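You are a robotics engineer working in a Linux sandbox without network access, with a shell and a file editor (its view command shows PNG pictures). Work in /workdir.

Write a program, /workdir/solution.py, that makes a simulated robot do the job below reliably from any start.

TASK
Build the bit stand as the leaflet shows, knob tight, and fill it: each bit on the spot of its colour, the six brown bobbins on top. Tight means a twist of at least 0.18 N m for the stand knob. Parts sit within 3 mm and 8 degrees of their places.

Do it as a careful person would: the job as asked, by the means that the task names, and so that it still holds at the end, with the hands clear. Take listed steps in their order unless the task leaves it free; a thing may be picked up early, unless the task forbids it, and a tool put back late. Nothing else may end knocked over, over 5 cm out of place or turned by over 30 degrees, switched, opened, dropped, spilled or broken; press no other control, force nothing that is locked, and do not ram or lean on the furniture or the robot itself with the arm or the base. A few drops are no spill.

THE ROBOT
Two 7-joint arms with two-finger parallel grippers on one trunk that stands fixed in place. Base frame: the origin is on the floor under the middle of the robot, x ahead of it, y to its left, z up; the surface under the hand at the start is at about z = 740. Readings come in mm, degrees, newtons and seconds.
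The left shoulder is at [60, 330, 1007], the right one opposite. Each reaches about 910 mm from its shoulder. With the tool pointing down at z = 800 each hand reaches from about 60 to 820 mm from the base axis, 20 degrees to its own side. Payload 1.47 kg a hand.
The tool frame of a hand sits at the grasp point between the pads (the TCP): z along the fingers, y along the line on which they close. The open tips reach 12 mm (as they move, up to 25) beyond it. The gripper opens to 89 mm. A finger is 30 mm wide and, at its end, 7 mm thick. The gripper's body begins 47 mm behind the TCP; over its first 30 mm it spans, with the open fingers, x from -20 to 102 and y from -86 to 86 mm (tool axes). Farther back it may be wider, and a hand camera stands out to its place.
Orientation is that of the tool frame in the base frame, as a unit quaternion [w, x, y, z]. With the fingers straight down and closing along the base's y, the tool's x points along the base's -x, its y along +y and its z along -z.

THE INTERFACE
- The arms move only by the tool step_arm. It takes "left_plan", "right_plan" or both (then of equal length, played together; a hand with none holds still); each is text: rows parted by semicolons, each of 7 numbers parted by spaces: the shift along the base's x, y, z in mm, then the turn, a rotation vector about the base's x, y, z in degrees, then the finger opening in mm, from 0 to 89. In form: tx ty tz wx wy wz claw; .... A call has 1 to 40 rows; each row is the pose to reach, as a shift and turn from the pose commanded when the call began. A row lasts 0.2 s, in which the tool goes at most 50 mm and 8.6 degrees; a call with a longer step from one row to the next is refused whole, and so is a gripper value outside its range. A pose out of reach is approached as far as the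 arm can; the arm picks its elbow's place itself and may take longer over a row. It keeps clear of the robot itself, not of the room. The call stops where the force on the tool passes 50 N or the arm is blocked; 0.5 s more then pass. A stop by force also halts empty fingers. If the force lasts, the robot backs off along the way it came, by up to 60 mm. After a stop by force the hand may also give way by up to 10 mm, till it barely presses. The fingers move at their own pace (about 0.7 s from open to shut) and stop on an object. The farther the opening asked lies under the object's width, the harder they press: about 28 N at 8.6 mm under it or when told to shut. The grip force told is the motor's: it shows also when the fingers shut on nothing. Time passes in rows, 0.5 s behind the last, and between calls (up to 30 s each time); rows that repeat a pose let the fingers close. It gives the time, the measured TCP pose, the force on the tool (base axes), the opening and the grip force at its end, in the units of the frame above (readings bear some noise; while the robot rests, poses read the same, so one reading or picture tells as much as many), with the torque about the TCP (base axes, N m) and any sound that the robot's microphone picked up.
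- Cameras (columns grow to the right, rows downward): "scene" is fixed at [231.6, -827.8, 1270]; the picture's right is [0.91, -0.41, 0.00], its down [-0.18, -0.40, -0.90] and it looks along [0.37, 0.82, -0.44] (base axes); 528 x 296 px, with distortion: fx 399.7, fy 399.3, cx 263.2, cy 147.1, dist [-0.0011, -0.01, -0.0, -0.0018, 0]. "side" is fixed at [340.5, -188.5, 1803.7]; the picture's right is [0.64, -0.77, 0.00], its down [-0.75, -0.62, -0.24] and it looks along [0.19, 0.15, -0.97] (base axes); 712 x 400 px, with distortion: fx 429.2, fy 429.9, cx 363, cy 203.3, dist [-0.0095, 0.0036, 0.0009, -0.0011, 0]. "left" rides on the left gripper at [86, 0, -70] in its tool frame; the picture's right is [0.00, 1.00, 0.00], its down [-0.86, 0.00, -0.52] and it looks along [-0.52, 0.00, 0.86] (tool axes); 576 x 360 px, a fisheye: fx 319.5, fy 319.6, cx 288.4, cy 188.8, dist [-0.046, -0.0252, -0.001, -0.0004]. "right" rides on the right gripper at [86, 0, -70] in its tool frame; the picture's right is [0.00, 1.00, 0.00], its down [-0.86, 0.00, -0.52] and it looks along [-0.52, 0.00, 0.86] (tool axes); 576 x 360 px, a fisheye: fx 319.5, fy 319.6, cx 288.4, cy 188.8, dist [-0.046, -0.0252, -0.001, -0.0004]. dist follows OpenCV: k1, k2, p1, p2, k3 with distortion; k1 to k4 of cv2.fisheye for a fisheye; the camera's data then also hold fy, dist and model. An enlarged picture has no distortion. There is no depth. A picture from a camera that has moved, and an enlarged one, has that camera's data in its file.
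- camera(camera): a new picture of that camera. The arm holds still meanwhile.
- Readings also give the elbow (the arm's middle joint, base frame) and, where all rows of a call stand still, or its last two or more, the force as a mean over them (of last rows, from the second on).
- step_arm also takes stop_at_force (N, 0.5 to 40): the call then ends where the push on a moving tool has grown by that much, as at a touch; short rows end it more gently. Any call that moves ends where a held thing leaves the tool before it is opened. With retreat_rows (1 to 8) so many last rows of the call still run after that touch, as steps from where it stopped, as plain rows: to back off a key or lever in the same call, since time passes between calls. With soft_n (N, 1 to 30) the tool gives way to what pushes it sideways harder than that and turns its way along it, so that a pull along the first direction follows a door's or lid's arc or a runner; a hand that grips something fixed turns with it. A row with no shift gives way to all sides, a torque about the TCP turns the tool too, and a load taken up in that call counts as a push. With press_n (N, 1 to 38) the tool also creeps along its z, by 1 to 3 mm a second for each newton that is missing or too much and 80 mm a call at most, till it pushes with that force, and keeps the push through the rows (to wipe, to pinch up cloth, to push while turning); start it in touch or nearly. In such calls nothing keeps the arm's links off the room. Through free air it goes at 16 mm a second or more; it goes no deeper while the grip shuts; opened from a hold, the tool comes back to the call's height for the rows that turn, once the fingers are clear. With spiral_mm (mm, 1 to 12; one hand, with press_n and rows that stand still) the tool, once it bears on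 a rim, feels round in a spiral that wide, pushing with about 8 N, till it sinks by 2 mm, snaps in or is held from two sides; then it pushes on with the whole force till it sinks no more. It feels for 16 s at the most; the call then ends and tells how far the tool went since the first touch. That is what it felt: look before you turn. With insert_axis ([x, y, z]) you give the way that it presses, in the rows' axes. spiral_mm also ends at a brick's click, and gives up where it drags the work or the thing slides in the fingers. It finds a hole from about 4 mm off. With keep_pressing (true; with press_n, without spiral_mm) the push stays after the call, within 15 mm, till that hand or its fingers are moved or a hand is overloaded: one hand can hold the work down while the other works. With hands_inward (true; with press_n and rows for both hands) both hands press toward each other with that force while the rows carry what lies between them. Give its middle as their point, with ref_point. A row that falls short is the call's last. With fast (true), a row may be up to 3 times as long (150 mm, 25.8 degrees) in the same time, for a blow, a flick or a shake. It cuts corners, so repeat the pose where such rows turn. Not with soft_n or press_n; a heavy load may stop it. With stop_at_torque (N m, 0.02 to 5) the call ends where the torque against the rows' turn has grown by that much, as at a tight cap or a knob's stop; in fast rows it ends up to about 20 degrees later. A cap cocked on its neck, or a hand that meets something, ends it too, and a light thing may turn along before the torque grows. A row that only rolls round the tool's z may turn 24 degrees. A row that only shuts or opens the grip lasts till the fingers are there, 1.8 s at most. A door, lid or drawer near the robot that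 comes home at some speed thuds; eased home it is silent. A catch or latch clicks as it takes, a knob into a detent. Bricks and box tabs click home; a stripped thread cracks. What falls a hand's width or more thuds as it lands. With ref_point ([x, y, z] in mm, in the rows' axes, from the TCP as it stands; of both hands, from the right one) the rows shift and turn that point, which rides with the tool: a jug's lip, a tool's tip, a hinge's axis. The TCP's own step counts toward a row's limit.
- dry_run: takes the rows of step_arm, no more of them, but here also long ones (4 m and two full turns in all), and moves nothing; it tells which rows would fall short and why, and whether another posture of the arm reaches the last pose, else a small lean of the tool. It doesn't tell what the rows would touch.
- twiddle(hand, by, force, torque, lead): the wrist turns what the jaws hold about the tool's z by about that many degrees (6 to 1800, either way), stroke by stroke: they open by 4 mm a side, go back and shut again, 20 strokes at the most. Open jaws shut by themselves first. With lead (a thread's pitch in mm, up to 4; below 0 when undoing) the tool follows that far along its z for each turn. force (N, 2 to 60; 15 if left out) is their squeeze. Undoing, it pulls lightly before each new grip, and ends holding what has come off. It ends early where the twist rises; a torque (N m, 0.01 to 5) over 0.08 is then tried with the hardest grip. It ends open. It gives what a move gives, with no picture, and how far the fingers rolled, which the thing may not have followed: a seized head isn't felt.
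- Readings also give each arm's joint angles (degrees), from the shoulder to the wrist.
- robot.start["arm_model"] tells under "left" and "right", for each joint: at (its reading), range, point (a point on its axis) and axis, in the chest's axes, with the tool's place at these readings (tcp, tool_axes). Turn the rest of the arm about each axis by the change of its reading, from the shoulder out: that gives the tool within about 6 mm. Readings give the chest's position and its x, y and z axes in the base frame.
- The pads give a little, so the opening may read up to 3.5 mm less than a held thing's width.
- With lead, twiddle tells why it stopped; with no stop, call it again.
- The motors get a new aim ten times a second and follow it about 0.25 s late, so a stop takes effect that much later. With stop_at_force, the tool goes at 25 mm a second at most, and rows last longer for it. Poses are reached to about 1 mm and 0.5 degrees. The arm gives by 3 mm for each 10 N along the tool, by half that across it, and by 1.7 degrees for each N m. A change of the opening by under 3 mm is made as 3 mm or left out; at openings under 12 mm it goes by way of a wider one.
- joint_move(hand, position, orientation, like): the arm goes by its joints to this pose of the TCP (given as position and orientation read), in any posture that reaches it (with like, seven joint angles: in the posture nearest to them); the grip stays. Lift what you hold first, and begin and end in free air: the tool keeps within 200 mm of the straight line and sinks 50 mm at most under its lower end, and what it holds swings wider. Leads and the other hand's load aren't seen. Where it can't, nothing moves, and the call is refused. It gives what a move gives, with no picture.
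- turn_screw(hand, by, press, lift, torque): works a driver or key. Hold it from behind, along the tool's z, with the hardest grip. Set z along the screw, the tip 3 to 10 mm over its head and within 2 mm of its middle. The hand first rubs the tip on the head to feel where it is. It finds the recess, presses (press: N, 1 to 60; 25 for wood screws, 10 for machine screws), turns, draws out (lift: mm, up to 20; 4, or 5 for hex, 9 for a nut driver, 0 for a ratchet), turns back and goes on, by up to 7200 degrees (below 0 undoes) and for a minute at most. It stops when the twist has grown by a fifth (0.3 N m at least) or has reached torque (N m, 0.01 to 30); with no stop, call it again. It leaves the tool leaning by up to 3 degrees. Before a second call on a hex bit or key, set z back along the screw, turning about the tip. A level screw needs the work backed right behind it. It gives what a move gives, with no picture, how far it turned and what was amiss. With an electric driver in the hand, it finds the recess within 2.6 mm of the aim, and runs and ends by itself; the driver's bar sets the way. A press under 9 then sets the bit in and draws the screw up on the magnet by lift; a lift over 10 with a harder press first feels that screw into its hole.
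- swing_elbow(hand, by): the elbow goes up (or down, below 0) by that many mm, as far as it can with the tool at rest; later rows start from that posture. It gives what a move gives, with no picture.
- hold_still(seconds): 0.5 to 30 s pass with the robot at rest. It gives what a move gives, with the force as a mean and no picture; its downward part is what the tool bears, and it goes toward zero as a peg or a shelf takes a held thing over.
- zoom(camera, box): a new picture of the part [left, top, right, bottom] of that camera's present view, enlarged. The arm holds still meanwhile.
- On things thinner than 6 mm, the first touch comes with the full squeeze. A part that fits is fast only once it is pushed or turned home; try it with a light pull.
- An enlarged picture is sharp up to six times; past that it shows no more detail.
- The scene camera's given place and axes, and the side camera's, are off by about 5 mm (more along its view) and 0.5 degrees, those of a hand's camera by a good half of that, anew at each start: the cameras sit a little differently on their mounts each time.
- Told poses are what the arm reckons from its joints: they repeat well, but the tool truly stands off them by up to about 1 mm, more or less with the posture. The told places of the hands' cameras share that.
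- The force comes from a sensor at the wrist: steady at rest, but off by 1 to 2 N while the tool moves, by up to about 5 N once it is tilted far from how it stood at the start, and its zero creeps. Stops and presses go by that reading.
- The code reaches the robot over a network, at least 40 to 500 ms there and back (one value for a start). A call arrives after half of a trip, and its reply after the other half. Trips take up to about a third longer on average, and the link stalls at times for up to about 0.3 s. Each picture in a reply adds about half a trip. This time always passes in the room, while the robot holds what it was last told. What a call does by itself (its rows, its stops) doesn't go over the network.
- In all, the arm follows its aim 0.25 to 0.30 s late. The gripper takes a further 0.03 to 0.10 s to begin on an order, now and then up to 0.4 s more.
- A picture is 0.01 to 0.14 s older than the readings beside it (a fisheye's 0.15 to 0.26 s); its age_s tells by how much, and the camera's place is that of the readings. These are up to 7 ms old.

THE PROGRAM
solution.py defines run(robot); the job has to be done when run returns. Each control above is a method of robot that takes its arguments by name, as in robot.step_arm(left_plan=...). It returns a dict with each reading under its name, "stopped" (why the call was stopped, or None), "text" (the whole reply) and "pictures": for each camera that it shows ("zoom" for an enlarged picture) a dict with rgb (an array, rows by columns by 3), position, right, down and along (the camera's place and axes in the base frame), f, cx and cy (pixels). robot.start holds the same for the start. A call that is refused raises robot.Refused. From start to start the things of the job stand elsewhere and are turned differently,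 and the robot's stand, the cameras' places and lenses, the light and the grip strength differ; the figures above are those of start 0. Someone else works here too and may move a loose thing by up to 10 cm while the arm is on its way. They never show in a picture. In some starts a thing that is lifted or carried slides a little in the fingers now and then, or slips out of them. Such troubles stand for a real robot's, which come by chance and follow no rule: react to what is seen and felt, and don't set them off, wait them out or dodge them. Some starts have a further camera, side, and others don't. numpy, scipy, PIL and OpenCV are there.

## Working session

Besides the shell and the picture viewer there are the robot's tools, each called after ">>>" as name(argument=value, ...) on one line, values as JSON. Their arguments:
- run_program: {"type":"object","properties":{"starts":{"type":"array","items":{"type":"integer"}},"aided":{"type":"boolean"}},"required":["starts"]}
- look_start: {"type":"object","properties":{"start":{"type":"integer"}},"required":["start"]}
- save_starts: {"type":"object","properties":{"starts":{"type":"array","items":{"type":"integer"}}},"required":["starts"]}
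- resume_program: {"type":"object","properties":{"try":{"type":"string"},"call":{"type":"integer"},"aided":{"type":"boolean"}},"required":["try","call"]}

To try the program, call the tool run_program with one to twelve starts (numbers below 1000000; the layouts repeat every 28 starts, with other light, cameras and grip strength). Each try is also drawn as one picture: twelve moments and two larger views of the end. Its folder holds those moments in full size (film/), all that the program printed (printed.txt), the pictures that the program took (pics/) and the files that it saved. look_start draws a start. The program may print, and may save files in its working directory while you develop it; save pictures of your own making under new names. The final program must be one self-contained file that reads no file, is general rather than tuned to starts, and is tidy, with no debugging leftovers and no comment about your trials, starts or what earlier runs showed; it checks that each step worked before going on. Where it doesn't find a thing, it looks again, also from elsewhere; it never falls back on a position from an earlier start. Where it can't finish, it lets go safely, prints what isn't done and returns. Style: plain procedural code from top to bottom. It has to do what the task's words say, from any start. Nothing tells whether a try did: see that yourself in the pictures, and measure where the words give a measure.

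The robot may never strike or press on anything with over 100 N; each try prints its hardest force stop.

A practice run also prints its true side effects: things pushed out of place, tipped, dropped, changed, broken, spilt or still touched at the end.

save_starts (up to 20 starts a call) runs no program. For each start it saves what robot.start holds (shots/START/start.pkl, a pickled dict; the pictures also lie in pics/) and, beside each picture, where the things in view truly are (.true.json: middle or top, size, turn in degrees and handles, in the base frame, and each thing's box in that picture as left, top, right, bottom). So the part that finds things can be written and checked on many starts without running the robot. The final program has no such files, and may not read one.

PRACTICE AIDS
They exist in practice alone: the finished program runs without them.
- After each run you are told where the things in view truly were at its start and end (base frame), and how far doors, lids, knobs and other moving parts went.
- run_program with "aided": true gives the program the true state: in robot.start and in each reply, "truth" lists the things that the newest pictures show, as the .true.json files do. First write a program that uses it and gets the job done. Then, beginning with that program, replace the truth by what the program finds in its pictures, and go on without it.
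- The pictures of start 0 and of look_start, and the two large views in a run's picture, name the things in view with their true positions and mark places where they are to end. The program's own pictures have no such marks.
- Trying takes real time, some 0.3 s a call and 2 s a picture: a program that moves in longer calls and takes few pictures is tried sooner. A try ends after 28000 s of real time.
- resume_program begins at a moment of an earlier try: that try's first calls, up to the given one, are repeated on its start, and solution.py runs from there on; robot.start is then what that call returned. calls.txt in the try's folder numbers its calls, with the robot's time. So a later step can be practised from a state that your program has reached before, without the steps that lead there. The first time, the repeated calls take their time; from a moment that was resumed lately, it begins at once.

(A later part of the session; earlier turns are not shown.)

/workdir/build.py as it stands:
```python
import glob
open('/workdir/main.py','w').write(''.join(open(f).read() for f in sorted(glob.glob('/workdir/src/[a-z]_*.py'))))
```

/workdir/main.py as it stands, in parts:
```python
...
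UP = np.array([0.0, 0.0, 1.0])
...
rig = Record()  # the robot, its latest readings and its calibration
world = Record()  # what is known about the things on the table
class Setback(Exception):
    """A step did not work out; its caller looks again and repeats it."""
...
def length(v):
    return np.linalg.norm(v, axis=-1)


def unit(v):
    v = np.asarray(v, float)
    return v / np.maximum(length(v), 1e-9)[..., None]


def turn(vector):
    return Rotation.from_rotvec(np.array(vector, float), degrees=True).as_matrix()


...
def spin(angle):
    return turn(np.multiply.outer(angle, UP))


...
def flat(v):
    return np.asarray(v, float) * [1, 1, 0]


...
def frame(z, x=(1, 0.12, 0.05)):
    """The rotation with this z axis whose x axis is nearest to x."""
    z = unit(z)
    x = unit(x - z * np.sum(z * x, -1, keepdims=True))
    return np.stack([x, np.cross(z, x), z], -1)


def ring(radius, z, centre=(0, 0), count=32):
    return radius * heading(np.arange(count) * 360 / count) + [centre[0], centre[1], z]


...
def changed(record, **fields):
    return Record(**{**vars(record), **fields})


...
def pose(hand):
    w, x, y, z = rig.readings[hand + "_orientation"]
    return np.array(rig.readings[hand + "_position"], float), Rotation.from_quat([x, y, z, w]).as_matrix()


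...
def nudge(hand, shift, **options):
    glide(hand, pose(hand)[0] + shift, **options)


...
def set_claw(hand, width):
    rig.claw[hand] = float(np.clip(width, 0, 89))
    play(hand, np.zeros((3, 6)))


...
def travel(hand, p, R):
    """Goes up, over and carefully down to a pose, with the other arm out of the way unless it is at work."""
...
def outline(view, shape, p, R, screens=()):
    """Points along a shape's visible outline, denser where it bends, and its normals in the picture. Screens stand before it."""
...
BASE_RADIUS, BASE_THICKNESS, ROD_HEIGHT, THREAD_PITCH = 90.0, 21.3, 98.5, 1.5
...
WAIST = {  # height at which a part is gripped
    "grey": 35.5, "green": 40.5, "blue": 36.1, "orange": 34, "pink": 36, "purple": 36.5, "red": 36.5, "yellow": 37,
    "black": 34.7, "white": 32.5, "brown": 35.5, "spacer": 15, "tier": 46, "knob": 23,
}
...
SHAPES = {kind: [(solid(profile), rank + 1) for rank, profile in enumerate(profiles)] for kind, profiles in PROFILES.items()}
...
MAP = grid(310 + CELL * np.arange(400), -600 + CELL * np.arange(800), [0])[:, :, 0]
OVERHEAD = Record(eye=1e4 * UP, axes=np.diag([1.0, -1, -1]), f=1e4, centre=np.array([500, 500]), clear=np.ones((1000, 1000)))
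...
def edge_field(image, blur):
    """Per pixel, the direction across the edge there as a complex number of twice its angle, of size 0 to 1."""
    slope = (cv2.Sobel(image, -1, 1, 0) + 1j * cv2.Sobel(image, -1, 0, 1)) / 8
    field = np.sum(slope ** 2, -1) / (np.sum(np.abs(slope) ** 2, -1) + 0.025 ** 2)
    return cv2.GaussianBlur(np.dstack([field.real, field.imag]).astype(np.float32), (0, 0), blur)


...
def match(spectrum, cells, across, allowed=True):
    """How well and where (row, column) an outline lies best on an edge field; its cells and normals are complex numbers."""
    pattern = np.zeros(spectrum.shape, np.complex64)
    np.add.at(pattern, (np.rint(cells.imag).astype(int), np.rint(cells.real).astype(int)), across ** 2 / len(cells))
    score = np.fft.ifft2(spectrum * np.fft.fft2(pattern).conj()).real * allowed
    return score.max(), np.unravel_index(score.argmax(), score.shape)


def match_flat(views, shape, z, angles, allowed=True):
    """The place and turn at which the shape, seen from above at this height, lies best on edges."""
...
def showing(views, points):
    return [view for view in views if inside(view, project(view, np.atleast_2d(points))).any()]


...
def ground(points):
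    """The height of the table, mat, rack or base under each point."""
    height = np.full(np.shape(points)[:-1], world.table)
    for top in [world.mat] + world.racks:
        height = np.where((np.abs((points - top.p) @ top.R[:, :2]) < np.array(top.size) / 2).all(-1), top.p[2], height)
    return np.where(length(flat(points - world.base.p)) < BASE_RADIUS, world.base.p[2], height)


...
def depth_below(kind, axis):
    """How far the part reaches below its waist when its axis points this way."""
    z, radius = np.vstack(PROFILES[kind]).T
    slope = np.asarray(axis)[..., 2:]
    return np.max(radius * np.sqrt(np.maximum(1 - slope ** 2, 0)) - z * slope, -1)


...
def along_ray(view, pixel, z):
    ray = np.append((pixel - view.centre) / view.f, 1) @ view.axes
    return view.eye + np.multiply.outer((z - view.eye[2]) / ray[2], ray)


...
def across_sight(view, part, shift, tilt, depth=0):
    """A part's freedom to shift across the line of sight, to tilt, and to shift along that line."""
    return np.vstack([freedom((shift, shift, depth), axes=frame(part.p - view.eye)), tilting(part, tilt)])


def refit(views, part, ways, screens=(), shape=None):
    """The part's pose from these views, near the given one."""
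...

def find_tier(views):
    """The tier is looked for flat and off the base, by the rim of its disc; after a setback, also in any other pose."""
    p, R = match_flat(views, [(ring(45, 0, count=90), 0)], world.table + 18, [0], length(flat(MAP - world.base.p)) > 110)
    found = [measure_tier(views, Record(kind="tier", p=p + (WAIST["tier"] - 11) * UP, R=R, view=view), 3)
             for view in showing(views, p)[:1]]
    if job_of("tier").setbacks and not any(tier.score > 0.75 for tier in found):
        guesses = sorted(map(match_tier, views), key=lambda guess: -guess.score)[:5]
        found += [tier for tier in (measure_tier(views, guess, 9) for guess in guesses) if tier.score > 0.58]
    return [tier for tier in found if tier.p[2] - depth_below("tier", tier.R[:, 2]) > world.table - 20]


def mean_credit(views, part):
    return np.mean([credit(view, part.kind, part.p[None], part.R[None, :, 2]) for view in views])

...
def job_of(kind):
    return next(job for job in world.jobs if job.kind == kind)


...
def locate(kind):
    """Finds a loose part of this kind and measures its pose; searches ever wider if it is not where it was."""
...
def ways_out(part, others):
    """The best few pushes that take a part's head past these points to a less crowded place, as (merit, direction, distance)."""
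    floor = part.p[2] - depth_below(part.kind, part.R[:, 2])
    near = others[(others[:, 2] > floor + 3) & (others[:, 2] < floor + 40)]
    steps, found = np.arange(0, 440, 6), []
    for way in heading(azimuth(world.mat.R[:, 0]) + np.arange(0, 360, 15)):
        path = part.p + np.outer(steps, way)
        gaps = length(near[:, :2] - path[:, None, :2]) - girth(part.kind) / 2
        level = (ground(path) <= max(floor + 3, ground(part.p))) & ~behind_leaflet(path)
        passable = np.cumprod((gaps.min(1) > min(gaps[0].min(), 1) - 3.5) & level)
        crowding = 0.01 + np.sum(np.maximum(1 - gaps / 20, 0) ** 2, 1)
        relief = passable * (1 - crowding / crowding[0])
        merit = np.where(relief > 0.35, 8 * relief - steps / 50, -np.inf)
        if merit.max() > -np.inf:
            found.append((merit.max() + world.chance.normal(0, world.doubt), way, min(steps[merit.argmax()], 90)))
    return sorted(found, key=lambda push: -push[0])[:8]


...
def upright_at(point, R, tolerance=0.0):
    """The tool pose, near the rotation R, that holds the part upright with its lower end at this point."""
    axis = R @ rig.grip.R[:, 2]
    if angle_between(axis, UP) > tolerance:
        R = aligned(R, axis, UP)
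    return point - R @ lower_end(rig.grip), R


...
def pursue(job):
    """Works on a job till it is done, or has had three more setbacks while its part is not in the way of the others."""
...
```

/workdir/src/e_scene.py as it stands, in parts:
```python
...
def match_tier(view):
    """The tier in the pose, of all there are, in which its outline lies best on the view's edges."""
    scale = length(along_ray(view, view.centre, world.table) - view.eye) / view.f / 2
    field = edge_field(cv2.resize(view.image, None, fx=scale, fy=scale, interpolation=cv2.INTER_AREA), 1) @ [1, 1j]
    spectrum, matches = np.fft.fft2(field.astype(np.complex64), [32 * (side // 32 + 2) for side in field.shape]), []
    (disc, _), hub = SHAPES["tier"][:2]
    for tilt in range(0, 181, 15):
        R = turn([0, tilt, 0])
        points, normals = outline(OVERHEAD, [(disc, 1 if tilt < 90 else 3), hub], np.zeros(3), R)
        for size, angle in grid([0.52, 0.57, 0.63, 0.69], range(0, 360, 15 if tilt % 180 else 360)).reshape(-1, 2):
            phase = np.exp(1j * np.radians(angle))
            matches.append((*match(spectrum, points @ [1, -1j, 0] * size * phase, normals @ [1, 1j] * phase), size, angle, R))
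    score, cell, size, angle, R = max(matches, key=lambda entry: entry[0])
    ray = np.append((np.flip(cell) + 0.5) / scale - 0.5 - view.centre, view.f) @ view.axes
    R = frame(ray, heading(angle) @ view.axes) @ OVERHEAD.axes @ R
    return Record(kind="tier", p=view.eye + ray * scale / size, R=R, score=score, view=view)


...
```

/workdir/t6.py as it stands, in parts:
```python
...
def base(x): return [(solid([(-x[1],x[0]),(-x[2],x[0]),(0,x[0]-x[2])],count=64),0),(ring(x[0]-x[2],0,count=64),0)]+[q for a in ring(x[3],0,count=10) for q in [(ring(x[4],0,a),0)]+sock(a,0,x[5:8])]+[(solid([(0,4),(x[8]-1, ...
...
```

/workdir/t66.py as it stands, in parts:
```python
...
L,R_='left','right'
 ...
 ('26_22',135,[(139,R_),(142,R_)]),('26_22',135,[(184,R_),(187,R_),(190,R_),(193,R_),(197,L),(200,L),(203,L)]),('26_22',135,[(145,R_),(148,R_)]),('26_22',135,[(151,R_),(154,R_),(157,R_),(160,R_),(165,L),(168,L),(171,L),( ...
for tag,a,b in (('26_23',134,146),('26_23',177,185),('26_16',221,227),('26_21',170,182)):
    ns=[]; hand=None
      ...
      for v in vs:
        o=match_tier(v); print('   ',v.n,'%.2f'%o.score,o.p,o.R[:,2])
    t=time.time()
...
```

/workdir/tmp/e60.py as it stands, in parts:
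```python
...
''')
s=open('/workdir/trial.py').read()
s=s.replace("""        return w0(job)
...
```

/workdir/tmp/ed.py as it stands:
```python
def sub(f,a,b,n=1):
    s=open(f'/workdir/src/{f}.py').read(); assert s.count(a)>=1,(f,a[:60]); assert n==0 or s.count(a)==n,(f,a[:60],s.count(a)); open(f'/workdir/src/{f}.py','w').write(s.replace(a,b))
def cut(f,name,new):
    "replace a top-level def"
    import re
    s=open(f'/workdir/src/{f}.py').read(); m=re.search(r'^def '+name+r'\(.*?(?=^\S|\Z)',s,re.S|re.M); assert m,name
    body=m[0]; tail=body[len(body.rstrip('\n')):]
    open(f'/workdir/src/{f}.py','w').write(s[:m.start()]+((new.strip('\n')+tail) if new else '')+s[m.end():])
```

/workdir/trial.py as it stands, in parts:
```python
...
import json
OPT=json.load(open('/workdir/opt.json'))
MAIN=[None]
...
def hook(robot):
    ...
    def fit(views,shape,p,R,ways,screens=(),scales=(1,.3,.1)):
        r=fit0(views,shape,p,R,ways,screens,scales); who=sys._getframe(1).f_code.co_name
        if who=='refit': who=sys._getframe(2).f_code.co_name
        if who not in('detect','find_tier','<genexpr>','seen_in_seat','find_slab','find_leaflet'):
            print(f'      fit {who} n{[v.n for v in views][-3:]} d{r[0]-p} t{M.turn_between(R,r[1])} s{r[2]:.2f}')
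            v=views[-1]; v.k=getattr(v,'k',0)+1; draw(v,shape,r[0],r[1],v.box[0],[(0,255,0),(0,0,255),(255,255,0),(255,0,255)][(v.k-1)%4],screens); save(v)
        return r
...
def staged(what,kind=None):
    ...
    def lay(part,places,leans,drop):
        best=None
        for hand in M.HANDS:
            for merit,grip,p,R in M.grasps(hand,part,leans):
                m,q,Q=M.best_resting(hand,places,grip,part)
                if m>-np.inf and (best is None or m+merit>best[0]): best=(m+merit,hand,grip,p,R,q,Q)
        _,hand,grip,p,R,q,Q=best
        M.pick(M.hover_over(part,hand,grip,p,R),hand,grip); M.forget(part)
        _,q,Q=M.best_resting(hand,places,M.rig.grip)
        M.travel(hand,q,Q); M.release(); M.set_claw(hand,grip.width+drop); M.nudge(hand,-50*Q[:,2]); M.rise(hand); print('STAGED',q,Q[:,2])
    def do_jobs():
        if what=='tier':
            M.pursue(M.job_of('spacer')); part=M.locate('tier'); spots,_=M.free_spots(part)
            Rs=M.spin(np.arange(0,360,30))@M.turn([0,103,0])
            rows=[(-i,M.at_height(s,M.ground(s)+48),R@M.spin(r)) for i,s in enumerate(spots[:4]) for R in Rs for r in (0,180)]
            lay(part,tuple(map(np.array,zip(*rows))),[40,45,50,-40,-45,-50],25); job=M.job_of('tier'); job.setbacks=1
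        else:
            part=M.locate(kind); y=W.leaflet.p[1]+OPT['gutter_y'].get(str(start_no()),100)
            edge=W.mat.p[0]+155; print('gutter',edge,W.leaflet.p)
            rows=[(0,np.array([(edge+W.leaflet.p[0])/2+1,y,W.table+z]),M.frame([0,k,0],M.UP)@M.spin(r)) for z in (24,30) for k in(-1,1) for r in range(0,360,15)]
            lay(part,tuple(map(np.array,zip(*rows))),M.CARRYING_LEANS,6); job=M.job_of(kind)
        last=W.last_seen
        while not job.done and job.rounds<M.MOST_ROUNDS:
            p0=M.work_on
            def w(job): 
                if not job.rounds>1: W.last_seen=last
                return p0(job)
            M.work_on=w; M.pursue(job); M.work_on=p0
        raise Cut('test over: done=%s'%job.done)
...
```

View /workdir/tmp/m.png

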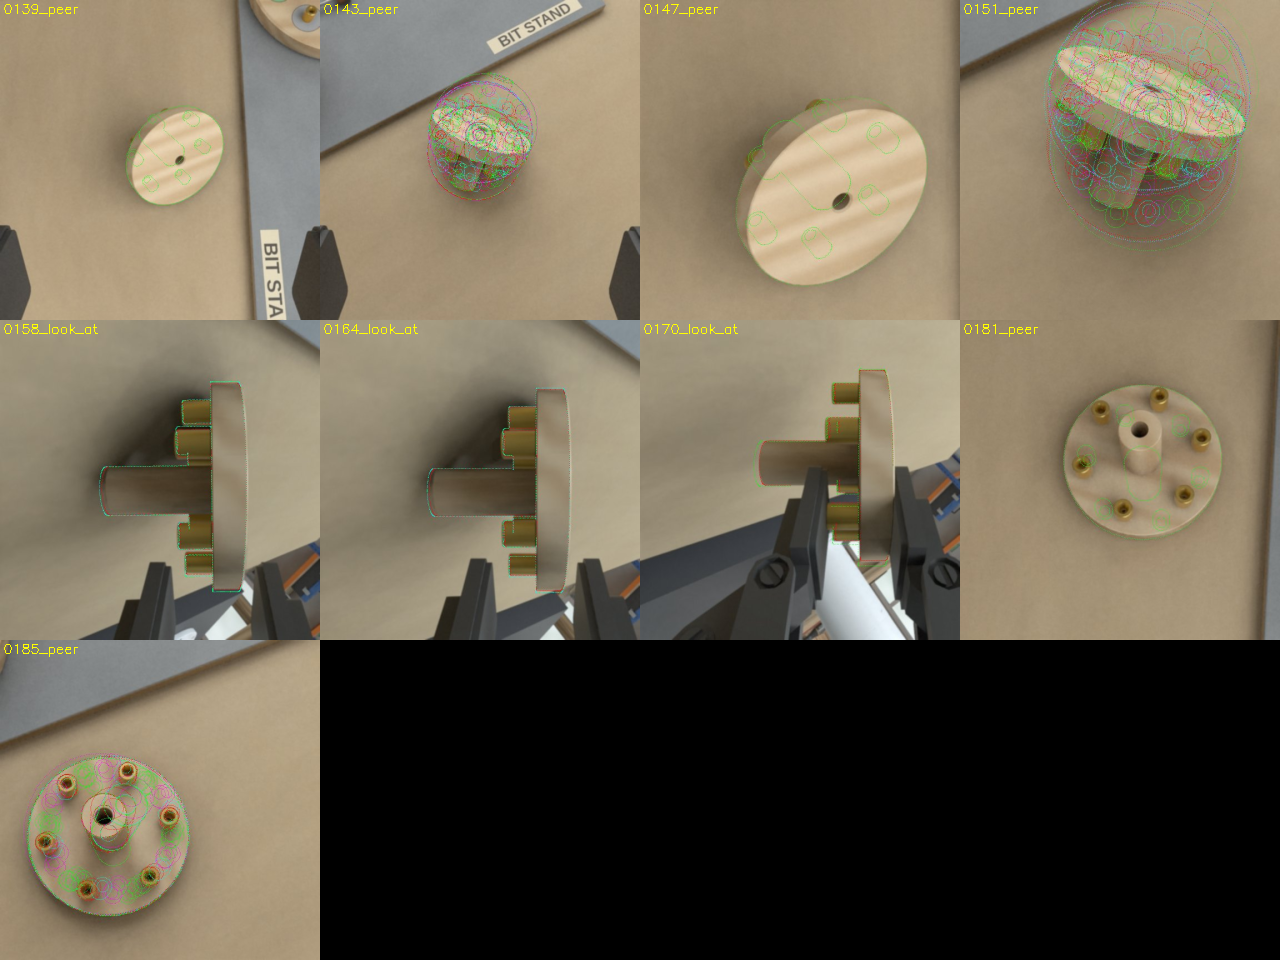

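```bash
cd /workdir; python - <<'EOF'
s=open('t66.py').read()
a=s.index("for tag,a,b in"); b=s.index("ims=[]")
s=s[:a]+"sets+=[('26_23',134,[(139,R_),(143,R_)]),('26_23',134,[(147,R_),(151,R_)]),('26_23',177,[(181,R_),(185,R_)]),('26_16',221,[(224,L),(227,L)])]\n"+s[b:]
open('t66.py','w').write(s)
s=open('trial.py').read()
s=s.replace("    def do_jobs():\n        if what","    def do_jobs():\n        W.last_seen=None\n        if what")
s=s.replace("'detect','find_tier',","'detect','find_tier','measure_tier',")
s=s.replace("M.set_claw(hand,grip.width+drop); M.nudge(hand,-50*Q[:,2])","M.set_claw(hand,grip.width+drop); M.nudge(hand,-70*Q[:,2])").replace("[40,45,50,-40,-45,-50],25)","[40,45,50,-40,-45,-50],65)")
open('trial.py','w').write(s)
EOF
ls runs/026_start16/dbg | grep "022"; python t66.py
```

```text
0221_peer.jpg
0224_peer.jpg
0227_peer.jpg
24_16 (1037, 'right') [576.63  96.05 793.85] [ 0.13 -0.2   0.97] 0.45 | [556.04  93.13 756.5 ] [-0.44  0.23 -0.87] 0.72 2.2s
24_16 (1045, 'left') [574.41 102.26 794.15] [0.04 0.08 1.  ] 0.39 | [581.92 114.69 768.4 ] [ 0.25  0.81 -0.54] 0.85 | [581.92 114.68 768.4 ] [ 0.25  0.81 -0.54] 0.85 2.3s
24_16 (1052, 'right') [ 683.21 -198.57  791.7 ] [-0.    0.11  0.99] 0.42 | [582.12 114.8  767.73] [ 0.25  0.81 -0.54] 0.82 7.3s
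26_22 (139, 'right') [ 374.27 -218.95  789.56] [-0.05 -0.06  1.  ] 0.35 | [ 382.49 -217.36  784.29] [0.83 0.56 0.03] 0.77 2.3s
26_22 (184, 'right') [ 613.49 -531.21  792.37] [-0.05  0.01  1.  ] 0.40 5.5s
26_22 (145, 'right') [ 504.56 -281.32  797.14] [ 0. -0.  1.] 0.26 2.7s
26_22 (151, 'right') [ 680.22 -246.59  788.89] [-0.04 -0.06  1.  ] 0.40 6.0s
26_23 (139, 'right') [ 445.38 -117.36  788.76] [ 0.03 -0.01  1.  ] 0.37 2.3s
26_23 (147, 'right') [ 433.17 -119.17  795.22] [-0.04 -0.07  1.  ] 0.29 | [428.78 -98.61 755.95] [-0.5   0.62 -0.6 ] 0.67 3.0s
26_23 (181, 'right') [441.17 -24.79 786.75] [-0. -0.  1.] 0.83 0.7s
26_16 (224, 'left') [515.97 545.18 793.17] [-0.09 -0.04  1.  ] 0.38 | [527.91 533.01 750.17] [ 0.3  -0.26 -0.92] 0.62 | [516.92 543.42 746.72] [ 0.01  0.01 -1.  ] 0.87 2.7s
```

```bash
cd /workdir; sed -i 's/for tilt in range(0, 181, 15):/for tilt in range(0, 181, 9):/; s/range(0, 360, 15 if tilt % 180 else 360)/range(0, 360, 10 if tilt % 180 else 360)/' src/e_scene.py; python build.py; python t66.py -v | cut -c1-220
```

```text
    1037 0.46 [570.42  64.29 776.43] [-0.18 -0.12 -0.98]
    1040 0.54 [622.48  -0.93 740.15] [ 0.06 -0.9  -0.44]
24_16 (1037, 'right') [576.63  96.05 793.85] [ 0.13 -0.2   0.97] 0.45 3.8s
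    1045 0.78 [579.35 107.78 792.59] [ 0.29  0.81 -0.51]
    1048 0.55 [554.12  44.1  782.86] [-0.36 -0.93 -0.07]
24_16 (1045, 'left') [574.41 102.26 794.15] [0.04 0.08 1.  ] 0.39 | [581.92 114.69 768.41] [ 0.25  0.81 -0.54] 0.85 4.7s
    1052 0.37 [ 502.53 -278.45  782.39] [0.98 0.05 0.19]
    1055 0.42 [ 663.29 -241.4   782.29] [-0.46  0.41 -0.78]
    1058 0.49 [731.12 -75.7  782.31] [-0.98  0.07 -0.19]
    1061 0.50 [528.74 -43.64 781.78] [-0.38  0.2  -0.91]
    1065 0.52 [586.19 114.22 753.67] [ 0.33  0.82 -0.47]
    1068 0.49 [553.55  39.95 782.53] [-0.31 -0.94  0.14]
    1071 0.45 [622.03 270.01 753.45] [-0.14  0.44 -0.89]
    1074 0.38 [500.14 240.02 782.95] [0.99 0.04 0.13]
24_16 (1052, 'right') [ 683.21 -198.57  791.7 ] [-0.    0.11  0.99] 0.42 | [582.1  114.83 767.77] [ 0.25  0.81 -0.54] 0.82 20.2s
    139 0.45 [ 383.65 -211.26  755.27] [0.2  0.01 0.98]
    142 0.42 [ 350.11 -203.26  755.35] [-0.16  0.52 -0.84]
26_22 (139, 'right') [ 374.27 -218.95  789.56] [-0.05 -0.06  1.  ] 0.35 4.9s
    184 0.30 [ 499.66 -416.56  752.53] [ 0.29 -0.36 -0.89]
    187 0.52 [ 635.09 -557.18  836.44] [ 0.61 -0.24 -0.75]
    190 0.45 [ 385.72 -214.8   752.9 ] [0.22 0.   0.98]
    193 0.41 [ 494.37 -131.83  778.48] [0.96 0.15 0.22]
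    197 0.36 [488.83 102.72 782.9 ] [0.93 0.19 0.32]
    200 0.38 [510.91 303.19 742.92] [-0.11 -0.93  0.34]
    203 0.46 [637.42 469.84 783.18] [-0.4  -0.46 -0.8 ]
26_22 (184, 'right') [ 613.49 -531.21  792.37] [-0.05  0.01  1.  ] 0.40 13.9s
    145 0.39 [ 501.73 -305.82  787.04] [1.   0.   0.07]
    148 0.39 [ 501.   -289.99  779.44] [1.   0.03 0.07]
26_22 (145, 'right') [ 504.56 -281.32  797.14] [ 0. -0.  1.] 0.26 5.3s
    151 0.39 [ 526.8  -338.14  812.21] [ 0.99 -0.02 -0.15]
    154 0.42 [ 683.56 -267.5   753.96] [-0.07 -0.42 -0.91]
    157 0.49 [653.97 -53.02 836.69] [-0.99  0.06 -0.13]
    160 0.51 [526.28 -44.82 812.26] [-0.7   0.19 -0.69]
    165 0.48 [616.36  -7.7  754.04] [ 0.72 -0.69 -0.03]
    168 0.43 [750.46  29.22 753.8 ] [-0.98 -0.1  -0.16]
    171 0.43 [660.87 305.54 782.67] [ 0.08 -0.99  0.13]
    174 0.43 [592.91 306.47 783.32] [ 0.02 -0.99  0.15]
26_22 (151, 'right') [ 680.22 -246.59  788.89] [-0.04 -0.06  1.  ] 0.40 19.1s
    139 0.62 [ 433.05 -103.46  788.75] [-0.48  0.73 -0.49]
    143 0.54 [423.46 -91.02 779.58] [-0.55  0.69 -0.46]
26_23 (139, 'right') [ 445.38 -117.36  788.76] [ 0.03 -0.01  1.  ] 0.37 | [428.78 -98.3  756.17] [-0.5   0.62 -0.6 ] 0.77 | [428.78 -98.33 756.16] [-0.5   0.62 -0.6 ] 0.77 6.9s
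    147 0.63 [ 428.54 -100.77  785.33] [-0.56  0.73 -0.4 ]
    151 0.52 [429.25 -92.64 750.65] [ 0.13  0.48 -0.87]
26_23 (147, 'right') [ 433.17 -119.17  795.22] [-0.04 -0.07  1.  ] 0.29 5.8s
    181 0.78 [444.06 -18.68 790.46] [-0.01  0.73 -0.68]
    185 0.78 [418.21 -31.15 775.54] [-0.24 -0.31 -0.92]
26_23 (181, 'right') [441.17 -24.79 786.75] [-0. -0.  1.] 0.83 1.1s
    224 0.70 [514.18 548.87 785.29] [-0.1   0.38 -0.92]
    227 0.75 [521.19 538.6  785.8 ] [ 0.28 -0.28 -0.92]
26_16 (224, 'left') [515.97 545.18 793.17] [-0.09 -0.04  1.  ] 0.38 | [527.83 532.96 750.16] [ 0.29 -0.26 -0.92] 0.61 | [516.9  543.45 746.73] [ 0.01  0.02 -1.  ] 0.87 5.9s
```

```bash
cd /workdir/tmp; cat > e78.py <<'EOF'
from ed import *
cut('e_scene','match_tier','''
def tier_guesses(view):
    """For every tilt against the line of sight, the pose of the tier in which its outline lies best on the view's edges."""
    scale = length(along_ray(view, view.centre, world.table) - view.eye) / view.f / 2
    field = edge_field(cv2.resize(view.image, None, fx=scale, fy=scale, interpolation=cv2.INTER_AREA), 1) @ [1, 1j]
    spectrum = np.fft.fft2(field.astype(np.complex64), [32 * (side // 32 + 2) for side in field.shape])
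    (disc, _), hub = SHAPES["tier"][:2]
    for tilt in range(0, 181, 12):
        R = turn([0, tilt, 0])
        points, normals = outline(OVERHEAD, [(disc, 1 if tilt < 90 else 3), hub], np.zeros(3), R)
        score, cell, size, phase = max(
            ((*match(spectrum, points @ [1, -1j, 0] * size * phase, normals @ [1, 1j] * phase), size, phase)
             for size in (0.52, 0.57, 0.63) for phase in np.exp(2j * np.pi * np.arange(30) / 30)), key=lambda entry: entry[0])
        pixel = (np.flip(cell) + 0.5) / scale - 0.5
        ray = np.append(pixel - view.centre, view.f) @ view.axes
        R = frame(ray, [phase.real, phase.imag, 0] @ view.axes) @ OVERHEAD.axes @ R
        p = view.eye + ray * scale / size
        if length(flat(p - world.base.p)) > BASE_RADIUS:
            p = along_ray(view, pixel, ground(p) + depth_below("tier", R[:, 2]))
        yield Record(kind="tier", p=p, R=R, score=score, view=view)
''')
cut('e_scene','measure_tier','''
def measure_tier(views, guess, depth, angles=range(0, 60, 12)):
    """The tier's pose near a guess from one of these views, which may be this far off along the line of sight."""
    views = [guess.view] + [view for view in showing(views, guess.p) if view.hand == guess.view.hand and view is not guess.view]
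    ways = across_sight(guess.view, guess, 4, 5, depth)
    tier = max((refit(views, changed(guess, R=guess.R @ spin(angle)), ways) for angle in angles), key=lambda tier: tier.score)
    tier = refit(views, tier, across_sight(guess.view, tier, 3, 4, 2))
    above_table = tier.p[2] - depth_below("tier", tier.R[:, 2]) > world.table - 12
    return changed(tier, score=(tier.score + 0.15) * above_table, view=guess.view)
''')
cut('e_scene','find_tier','''
def find_tier(views):
    """The tier is looked for flat and off the base, by the rim of its disc; after a setback, also in any other pose."""
    p, R = match_flat(views, [(ring(45, 0, count=90), 0)], world.table + 18, [0], length(flat(MAP - world.base.p)) > 110)
    found = [measure_tier(views, Record(kind="tier", p=p + (WAIST["tier"] - 11) * UP, R=R, view=view), 3)
             for view in showing(views, p)[:1]]
    if job_of("tier").setbacks and not any(tier.score > 0.75 for tier in found):
        guesses = sorted((guess for view in views for guess in tier_guesses(view)), key=lambda guess: -guess.score)
        fits = [measure_tier(views, guess, 7, [0]) for guess in guesses[:16 + 3 * len(views)]]
        tier = measure_tier(views, max(fits, key=lambda tier: tier.score), 3)
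        found += [tier] * int(tier.score > 0.58)
    return [Record(kind="tier", p=tier.p, R=tier.R, score=tier.score) for tier in found]
''')
EOF
python e78.py; cd ..; python build.py; python t66.py | cut -c1-220
```

```text
24_16 (1037, 'right') [576.63  96.05 793.85] [ 0.13 -0.2   0.97] 0.45 | [582.12 115.66 768.47] [ 0.24  0.81 -0.53] 0.87 6.6s
24_16 (1045, 'left') [574.41 102.26 794.15] [0.04 0.08 1.  ] 0.39 | [581.92 114.69 768.41] [ 0.25  0.81 -0.54] 0.85 6.9s
24_16 (1052, 'right') [ 683.21 -198.57  791.7 ] [-0.    0.11  0.99] 0.42 | [582.1  114.83 767.77] [ 0.25  0.81 -0.54] 0.82 17.9s
26_22 (139, 'right') [ 374.27 -218.95  789.56] [-0.05 -0.06  1.  ] 0.35 | [ 382.45 -217.38  784.27] [0.83 0.56 0.03] 0.77 7.5s
26_22 (184, 'right') [ 613.49 -531.21  792.37] [-0.05  0.01  1.  ] 0.40 12.9s
26_22 (145, 'right') [ 504.56 -281.32  797.14] [ 0. -0.  1.] 0.26 10.7s
26_22 (151, 'right') [ 680.22 -246.59  788.89] [-0.04 -0.06  1.  ] 0.40 16.0s
26_23 (139, 'right') [ 445.38 -117.36  788.76] [ 0.03 -0.01  1.  ] 0.37 | [428.77 -98.33 756.19] [-0.5   0.62 -0.6 ] 0.78 6.8s
26_23 (147, 'right') [ 433.17 -119.17  795.22] [-0.04 -0.07  1.  ] 0.29 | [428.76 -98.53 755.95] [-0.5   0.62 -0.6 ] 0.67 10.1s
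26_23 (181, 'right') [441.17 -24.79 786.75] [-0. -0.  1.] 0.83 1.3s
26_16 (224, 'left') [515.97 545.18 793.17] [-0.09 -0.04  1.  ] 0.38 | [516.96 543.42 746.71] [ 0.01  0.01 -1.  ] 0.87 10.9s
```

```bash
cd /workdir/tmp; cat > e79.py <<'EOF'
from ed import *
sub('g_plan','''(gaps.min(1) > min(gaps[0].min(), 1) - 3.5)''','''(gaps.min(1, initial=99) > gaps[0].min(initial=1) - 3.5)''')
EOF
python e79.py; cd ..; python build.py; awk 'length>130{print FILENAME": "FNR": "length}' src/*.py; python - <<'EOF'
s=open('trial.py').read()
s=s.replace("        else:\n            part=M.locate(kind)","""        elif what=='tierdrop':
            M.pursue(M.job_of('spacer')); job=M.job_of('tier'); f0=M.find_rod
            def find_rod(job,R):
                M.find_rod=f0; hand=M.rig.grip.hand; p,R=M.upright_at(W.base.p+(M.ROD_HEIGHT+22)*M.UP,R)
                M.travel(hand,p-kind*M.unit(M.flat(R[:,0])),R); print('TEST DROP'); M.set_claw(hand,30); M.set_claw(hand,0); raise M.Setback('dropped')
            M.find_rod=find_rod
        else:
            part=M.locate(kind)""")
open('trial.py','w').write(s)
import json
json.dump({"real":1000,"setbacks":8,"gutter_y":{"14":170,"15":-140,"17":60,"18":150,"19":-60,"20":130},
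 "tests":{"14":["gutter","orange"],"15":["gutter","brown"],"17":["gutter","pink"],"18":["gutter","white"],"19":["gutter","red"],"20":["gutter","blue"],"16":["tier"],"22":["tier"],"21":["tierdrop",55],"23":["tierdrop",30],"24":["tierdrop",80],"25":["tierdrop",12]}},open('opt.json','w'))
EOF
python bench.py tier2 2>&1 | tail -5
```

```text
white   true  24 [0.55 0.58 0.61 0.66 0.67] 0.75  other 35 [0.78 0.74 0.73 0.73 0.71 0.66 0.6  0.59 0.57]
brown   true 101 [0.6  0.6  0.6  0.62 0.62] 0.76  other 66 [0.83 0.82 0.82 0.81 0.8  0.8  0.8  0.8  0.8 ]
spacer  true  11 [0.62 0.62 0.64 0.67 0.68] 0.68  other 8 [0.76 0.73 0.73 0.72 0.71 0.7  0.66 0.49]
tier    true  13 [0.83 0.86 0.87 0.9  0.9 ] 0.91  other 5 [0.93 0.93 0.91 0.87 0.46]
knob    true  12 [0.66 0.69 0.7  0.71 0.72] 0.73  other 6 [0.76 0.75 0.74 0.72 0.7  0.69]
```

```bash
cd /workdir; cat opt.json; cat solution.py | head -5; wc -l main.py; ls runs | tail -15; cat trial.py
```

```text
{"real": 1000, "setbacks": 8, "gutter_y": {"14": 170, "15": -140, "17": 60, "18": 150, "19": -60, "20": 130}, "tests": {"14": ["gutter", "orange"], "15": ["gutter", "brown"], "17": ["gutter", "pink"], "18": ["gutter", "white"], "19": ["gutter", "red"], "20": ["gutter", "blue"], "16": ["tier"], "22": ["tier"], "21": ["tierdrop", 55], "23": ["tierdrop", 30], "24": ["tierdrop", 80], "25": ["tierdrop", 12]}}import sys; sys.path.insert(0,"/workdir")
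from trial import run
2280 main.py
024_start21
024_start22
024_start23
024_start24
024_start25
026_start14
026_start15
026_start16
026_start17
026_start18
026_start19
026_start20
026_start21
026_start22
026_start23
"dev wrapper around main: logs, keeps annotated pictures and a pickle of state per call"
import sys; sys.path.insert(0,'/workdir')
from dev import *
import dev, main as M, copy
import json
OPT=json.load(open('/workdir/opt.json'))
MAIN=[None]
def nice(x):
    if isinstance(x,M.Record): return '<'+' '.join(f'{k}={nice(v) if k!="R" else nice(v[:,2])}' for k,v in vars(x).items() if k in('kind','p','R','score','lean','touch','hand'))+'>'
    if isinstance(x,(list,tuple)): return '['+', '.join(nice(v) for v in x[:8])+']'
    if isinstance(x,float): return '%.2f'%x
    if isinstance(x,np.ndarray) and x.shape==(3,3): return 'z'+str(x[:,2])
    return str(x)
def hook(robot):
    depth=[0]; pend=[]
    def flush():
        while pend:
            v,name=pend.pop(0); keep(name,v.dbg); del v.dbg
    look0=M.look
    def look(hand,target,span,**k):
        v=look0(hand,target,span,**k); v.n=robot.n; v.box=[rgb_of(v)]; v.name=f'{robot.n:04d}_{sys._getframe(1).f_code.co_name}'; save(v); return v
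    def save(v):
        os.makedirs('dbg',exist_ok=True); cv2.imwrite(f'dbg/{v.name}.jpg',v.box[0],[cv2.IMWRITE_JPEG_QUALITY,85])
    M.look=look
    fit0=M.fit
    def fit(views,shape,p,R,ways,screens=(),scales=(1,.3,.1)):
        r=fit0(views,shape,p,R,ways,screens,scales); who=sys._getframe(1).f_code.co_name
        if who=='refit': who=sys._getframe(2).f_code.co_name
        if who not in('detect','find_tier','measure_tier','<genexpr>','seen_in_seat','find_slab','find_leaflet'):
            print(f'      fit {who} n{[v.n for v in views][-3:]} d{r[0]-p} t{M.turn_between(R,r[1])} s{r[2]:.2f}')
            v=views[-1]; v.k=getattr(v,'k',0)+1; draw(v,shape,r[0],r[1],v.box[0],[(0,255,0),(0,0,255),(255,255,0),(255,0,255)][(v.k-1)%4],screens); save(v)
        return r
    M.fit=fit
    def wrap(name,after=None):
        f=getattr(M,name)
        def g(*a,**k):
            t=time.time(); r=f(*a,**k); 
            if after: after(r,a,time.time()-t)
            return r
        setattr(M,name,g)
    def stock(r,a,t):
        print(f'   stock {t:.1f}s',' '.join(f'{p.kind}{p.score*100:.0f}@{p.p[0]:.0f},{p.p[1]:.0f},{p.p[2]:.0f}/{p.R[2,2]:.1f}' for p in r if p.score>.55))
        for v in a[0]:
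            for p in r:
                if p.score>.55: draw(v,M.SHAPES[p.kind],p.p,p.R,v.box[0])
            save(v)
    wrap('take_stock',stock)
    wrap('plan_fitting',lambda r,a,t:print(f'   plan_fitting {t:.1f}s',nice(a[0]),nice(r)))
    wrap('plan_shifting',lambda r,a,t:print(f'   plan_shifting {t:.1f}s',nice(r)))
    wrap('seen_in_seat',lambda r,a,t:print('      seat',a[1].kind,r and (r.p-a[1].p,round(r.score,2))) or r and [ (draw(v,M.SHAPES[r.kind],r.p,r.R,v.box[0]),save(v)) for v in a[0]])
    wrap('check_grip',lambda r,a,t:print('      grip',nice(M.rig.grip)))
    wrap('calibrate_on_base',lambda r,a,t:print('   cal',a[0],M.rig.offset[a[0]],M.rig.wood[a[0]],r))
    f0=M.feel_down
    def feel_down(*a,**k):
        r=f0(*a,**k); L=sys._getframe(1).f_locals
        if 'mouth' in L: print('      sunk',L['mouth']-M.held_tip())
        return r
    M.feel_down=feel_down
    w0=M.work_on
    def work_on(job):
        print(f'=== {job.name} call {robot.n} t{M.rig.readings["t"]:.0f} real {time.time()-T0:.0f} cpu {time.process_time():.0f}')
        os.makedirs('state',exist_ok=True); pickle.dump((vars(M.world),{k:v for k,v in vars(M.rig).items() if k in('offset','wood','claw','grip','busy')}),open(f'state/{robot.n}.pkl','wb'))
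        try: return w0(job)
        except M.Setback: raise
        except Exception: print('BUG',traceback.format_exc()); raise
    M.work_on=work_on
    wrap('beside_socket',lambda r,a,t:print('      beside',r))
    s0=M.sight_tip
    def sight_tip(views):
        b=M.lower_end(M.rig.grip); s0(views); print('      tip',M.lower_end(M.rig.grip)-b)
    M.sight_tip=sight_tip
    r0=M.review
    def review():
        print(f'=== review call {robot.n}'); r0()
    M.review=review
    wrap('unseat_for',lambda r,a,t:print(f'   unseat_for {t:.1f}s',r))
    wrap('plan_shove',lambda r,a,t:print(f'   plan_shove {t:.1f}s',nice(r)))
    drops=OPT.get('drops',{}).get(str(start_no()),[]); i0=M.insert_bit
    def insert_bit(job,R):
        k=sum(j.done for j in M.world.jobs)
        if k in drops:
            drops.remove(k); hand=M.rig.grip.hand; m=M.mouth_of(M.seat_of(job))
            M.travel(hand,*M.upright_at(m+M.SIGHTING*M.UP+.35*M.flat(M.world.base.p-m),R))
            print('TEST DROP'); M.set_claw(hand,M.rig.grip.width+12); M.set_claw(hand,0)
        return i0(job,R)
    M.insert_bit=insert_bit
    l0=M.let_go; count=[0]
    def let_go():
        count[0]+=1; l0()
        if count[0]>=OPT.get('setbacks',12): raise Cut('too many setbacks')
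    M.let_go=let_go
    robot.deadline=T0+OPT.get('real',3000)
def staged(what,kind=None):
    "stage a hard case, then run the job for it"
    import numpy as np
    W=M.world
    def lay(part,places,leans,drop):
        best=None
        for hand in M.HANDS:
            for merit,grip,p,R in M.grasps(hand,part,leans):
                m,q,Q=M.best_resting(hand,places,grip,part)
                if m>-np.inf and (best is None or m+merit>best[0]): best=(m+merit,hand,grip,p,R,q,Q)
        _,hand,grip,p,R,q,Q=best
        M.pick(M.hover_over(part,hand,grip,p,R),hand,grip); M.forget(part)
        _,q,Q=M.best_resting(hand,places,M.rig.grip)
        M.travel(hand,q,Q); M.release(); M.set_claw(hand,grip.width+drop); M.nudge(hand,-70*Q[:,2]); M.rise(hand); print('STAGED',q,Q[:,2])
    def do_jobs():
        W.last_seen=None
        if what=='tier':
            M.pursue(M.job_of('spacer')); part=M.locate('tier'); spots,_=M.free_spots(part)
            Rs=M.spin(np.arange(0,360,30))@M.turn([0,103,0])
            rows=[(-i,M.at_height(s,M.ground(s)+48),R@M.spin(r)) for i,s in enumerate(spots[:4]) for R in Rs for r in (0,180)]
            lay(part,tuple(map(np.array,zip(*rows))),[40,45,50,-40,-45,-50],65); job=M.job_of('tier'); job.setbacks=1
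        elif what=='tierdrop':
            M.pursue(M.job_of('spacer')); job=M.job_of('tier'); f0=M.find_rod
            def find_rod(job,R):
                M.find_rod=f0; hand=M.rig.grip.hand; p,R=M.upright_at(W.base.p+(M.ROD_HEIGHT+22)*M.UP,R)
                M.travel(hand,p-kind*M.unit(M.flat(R[:,0])),R); print('TEST DROP'); M.set_claw(hand,30); M.set_claw(hand,0); raise M.Setback('dropped')
            M.find_rod=find_rod
        else:
            part=M.locate(kind); y=W.leaflet.p[1]+OPT['gutter_y'].get(str(start_no()),100)
            edge=W.mat.p[0]+155; print('gutter',edge,W.leaflet.p)
            rows=[(0,np.array([(edge+W.leaflet.p[0])/2+1,y,W.table+z]),M.frame([0,k,0],M.UP)@M.spin(r)) for z in (24,30) for k in(-1,1) for r in range(0,360,15)]
            lay(part,tuple(map(np.array,zip(*rows))),M.CARRYING_LEANS,6); job=M.job_of(kind)
        last=W.last_seen
        while not job.done and job.rounds<M.MOST_ROUNDS:
            p0=M.work_on
            def w(job): 
                if not job.rounds>1: W.last_seen=last
                return p0(job)
            M.work_on=w; M.pursue(job); M.work_on=p0
        raise Cut('test over: done=%s'%job.done)
    M.do_jobs=do_jobs
def resume(robot,tag,n):
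    import off
    now=robot.start; robot.n=n; c0=M.connect
    def connect(r):
        r.start=pickle.load(open(f'/workdir/shots/{tag.split("_")[1]}/start.pkl','rb')); c0(r); M.rig.readings.update(now)
    M.connect=connect; M.get_bearings=lambda: off.restore(tag,n)
def run(robot):
    global T0; T0=time.time()
    robot=begin(robot); hook(robot)
    if str(start_no()) in OPT.get('tests',{}): staged(*OPT['tests'][str(start_no())])
    if OPT.get('resume'): resume(robot,*OPT['resume'])
    try: (MAIN[0] or M.run)(robot)
    except (Exception,Cut): print(traceback.format_exc())
    print(f'END calls {robot.n} real {time.time()-T0:.0f} cpu {time.process_time():.0f}')
```

```bash
cd /workdir; python build.py; python -c "import main"; wc -l main.py
```

```text
2280 main.py
```

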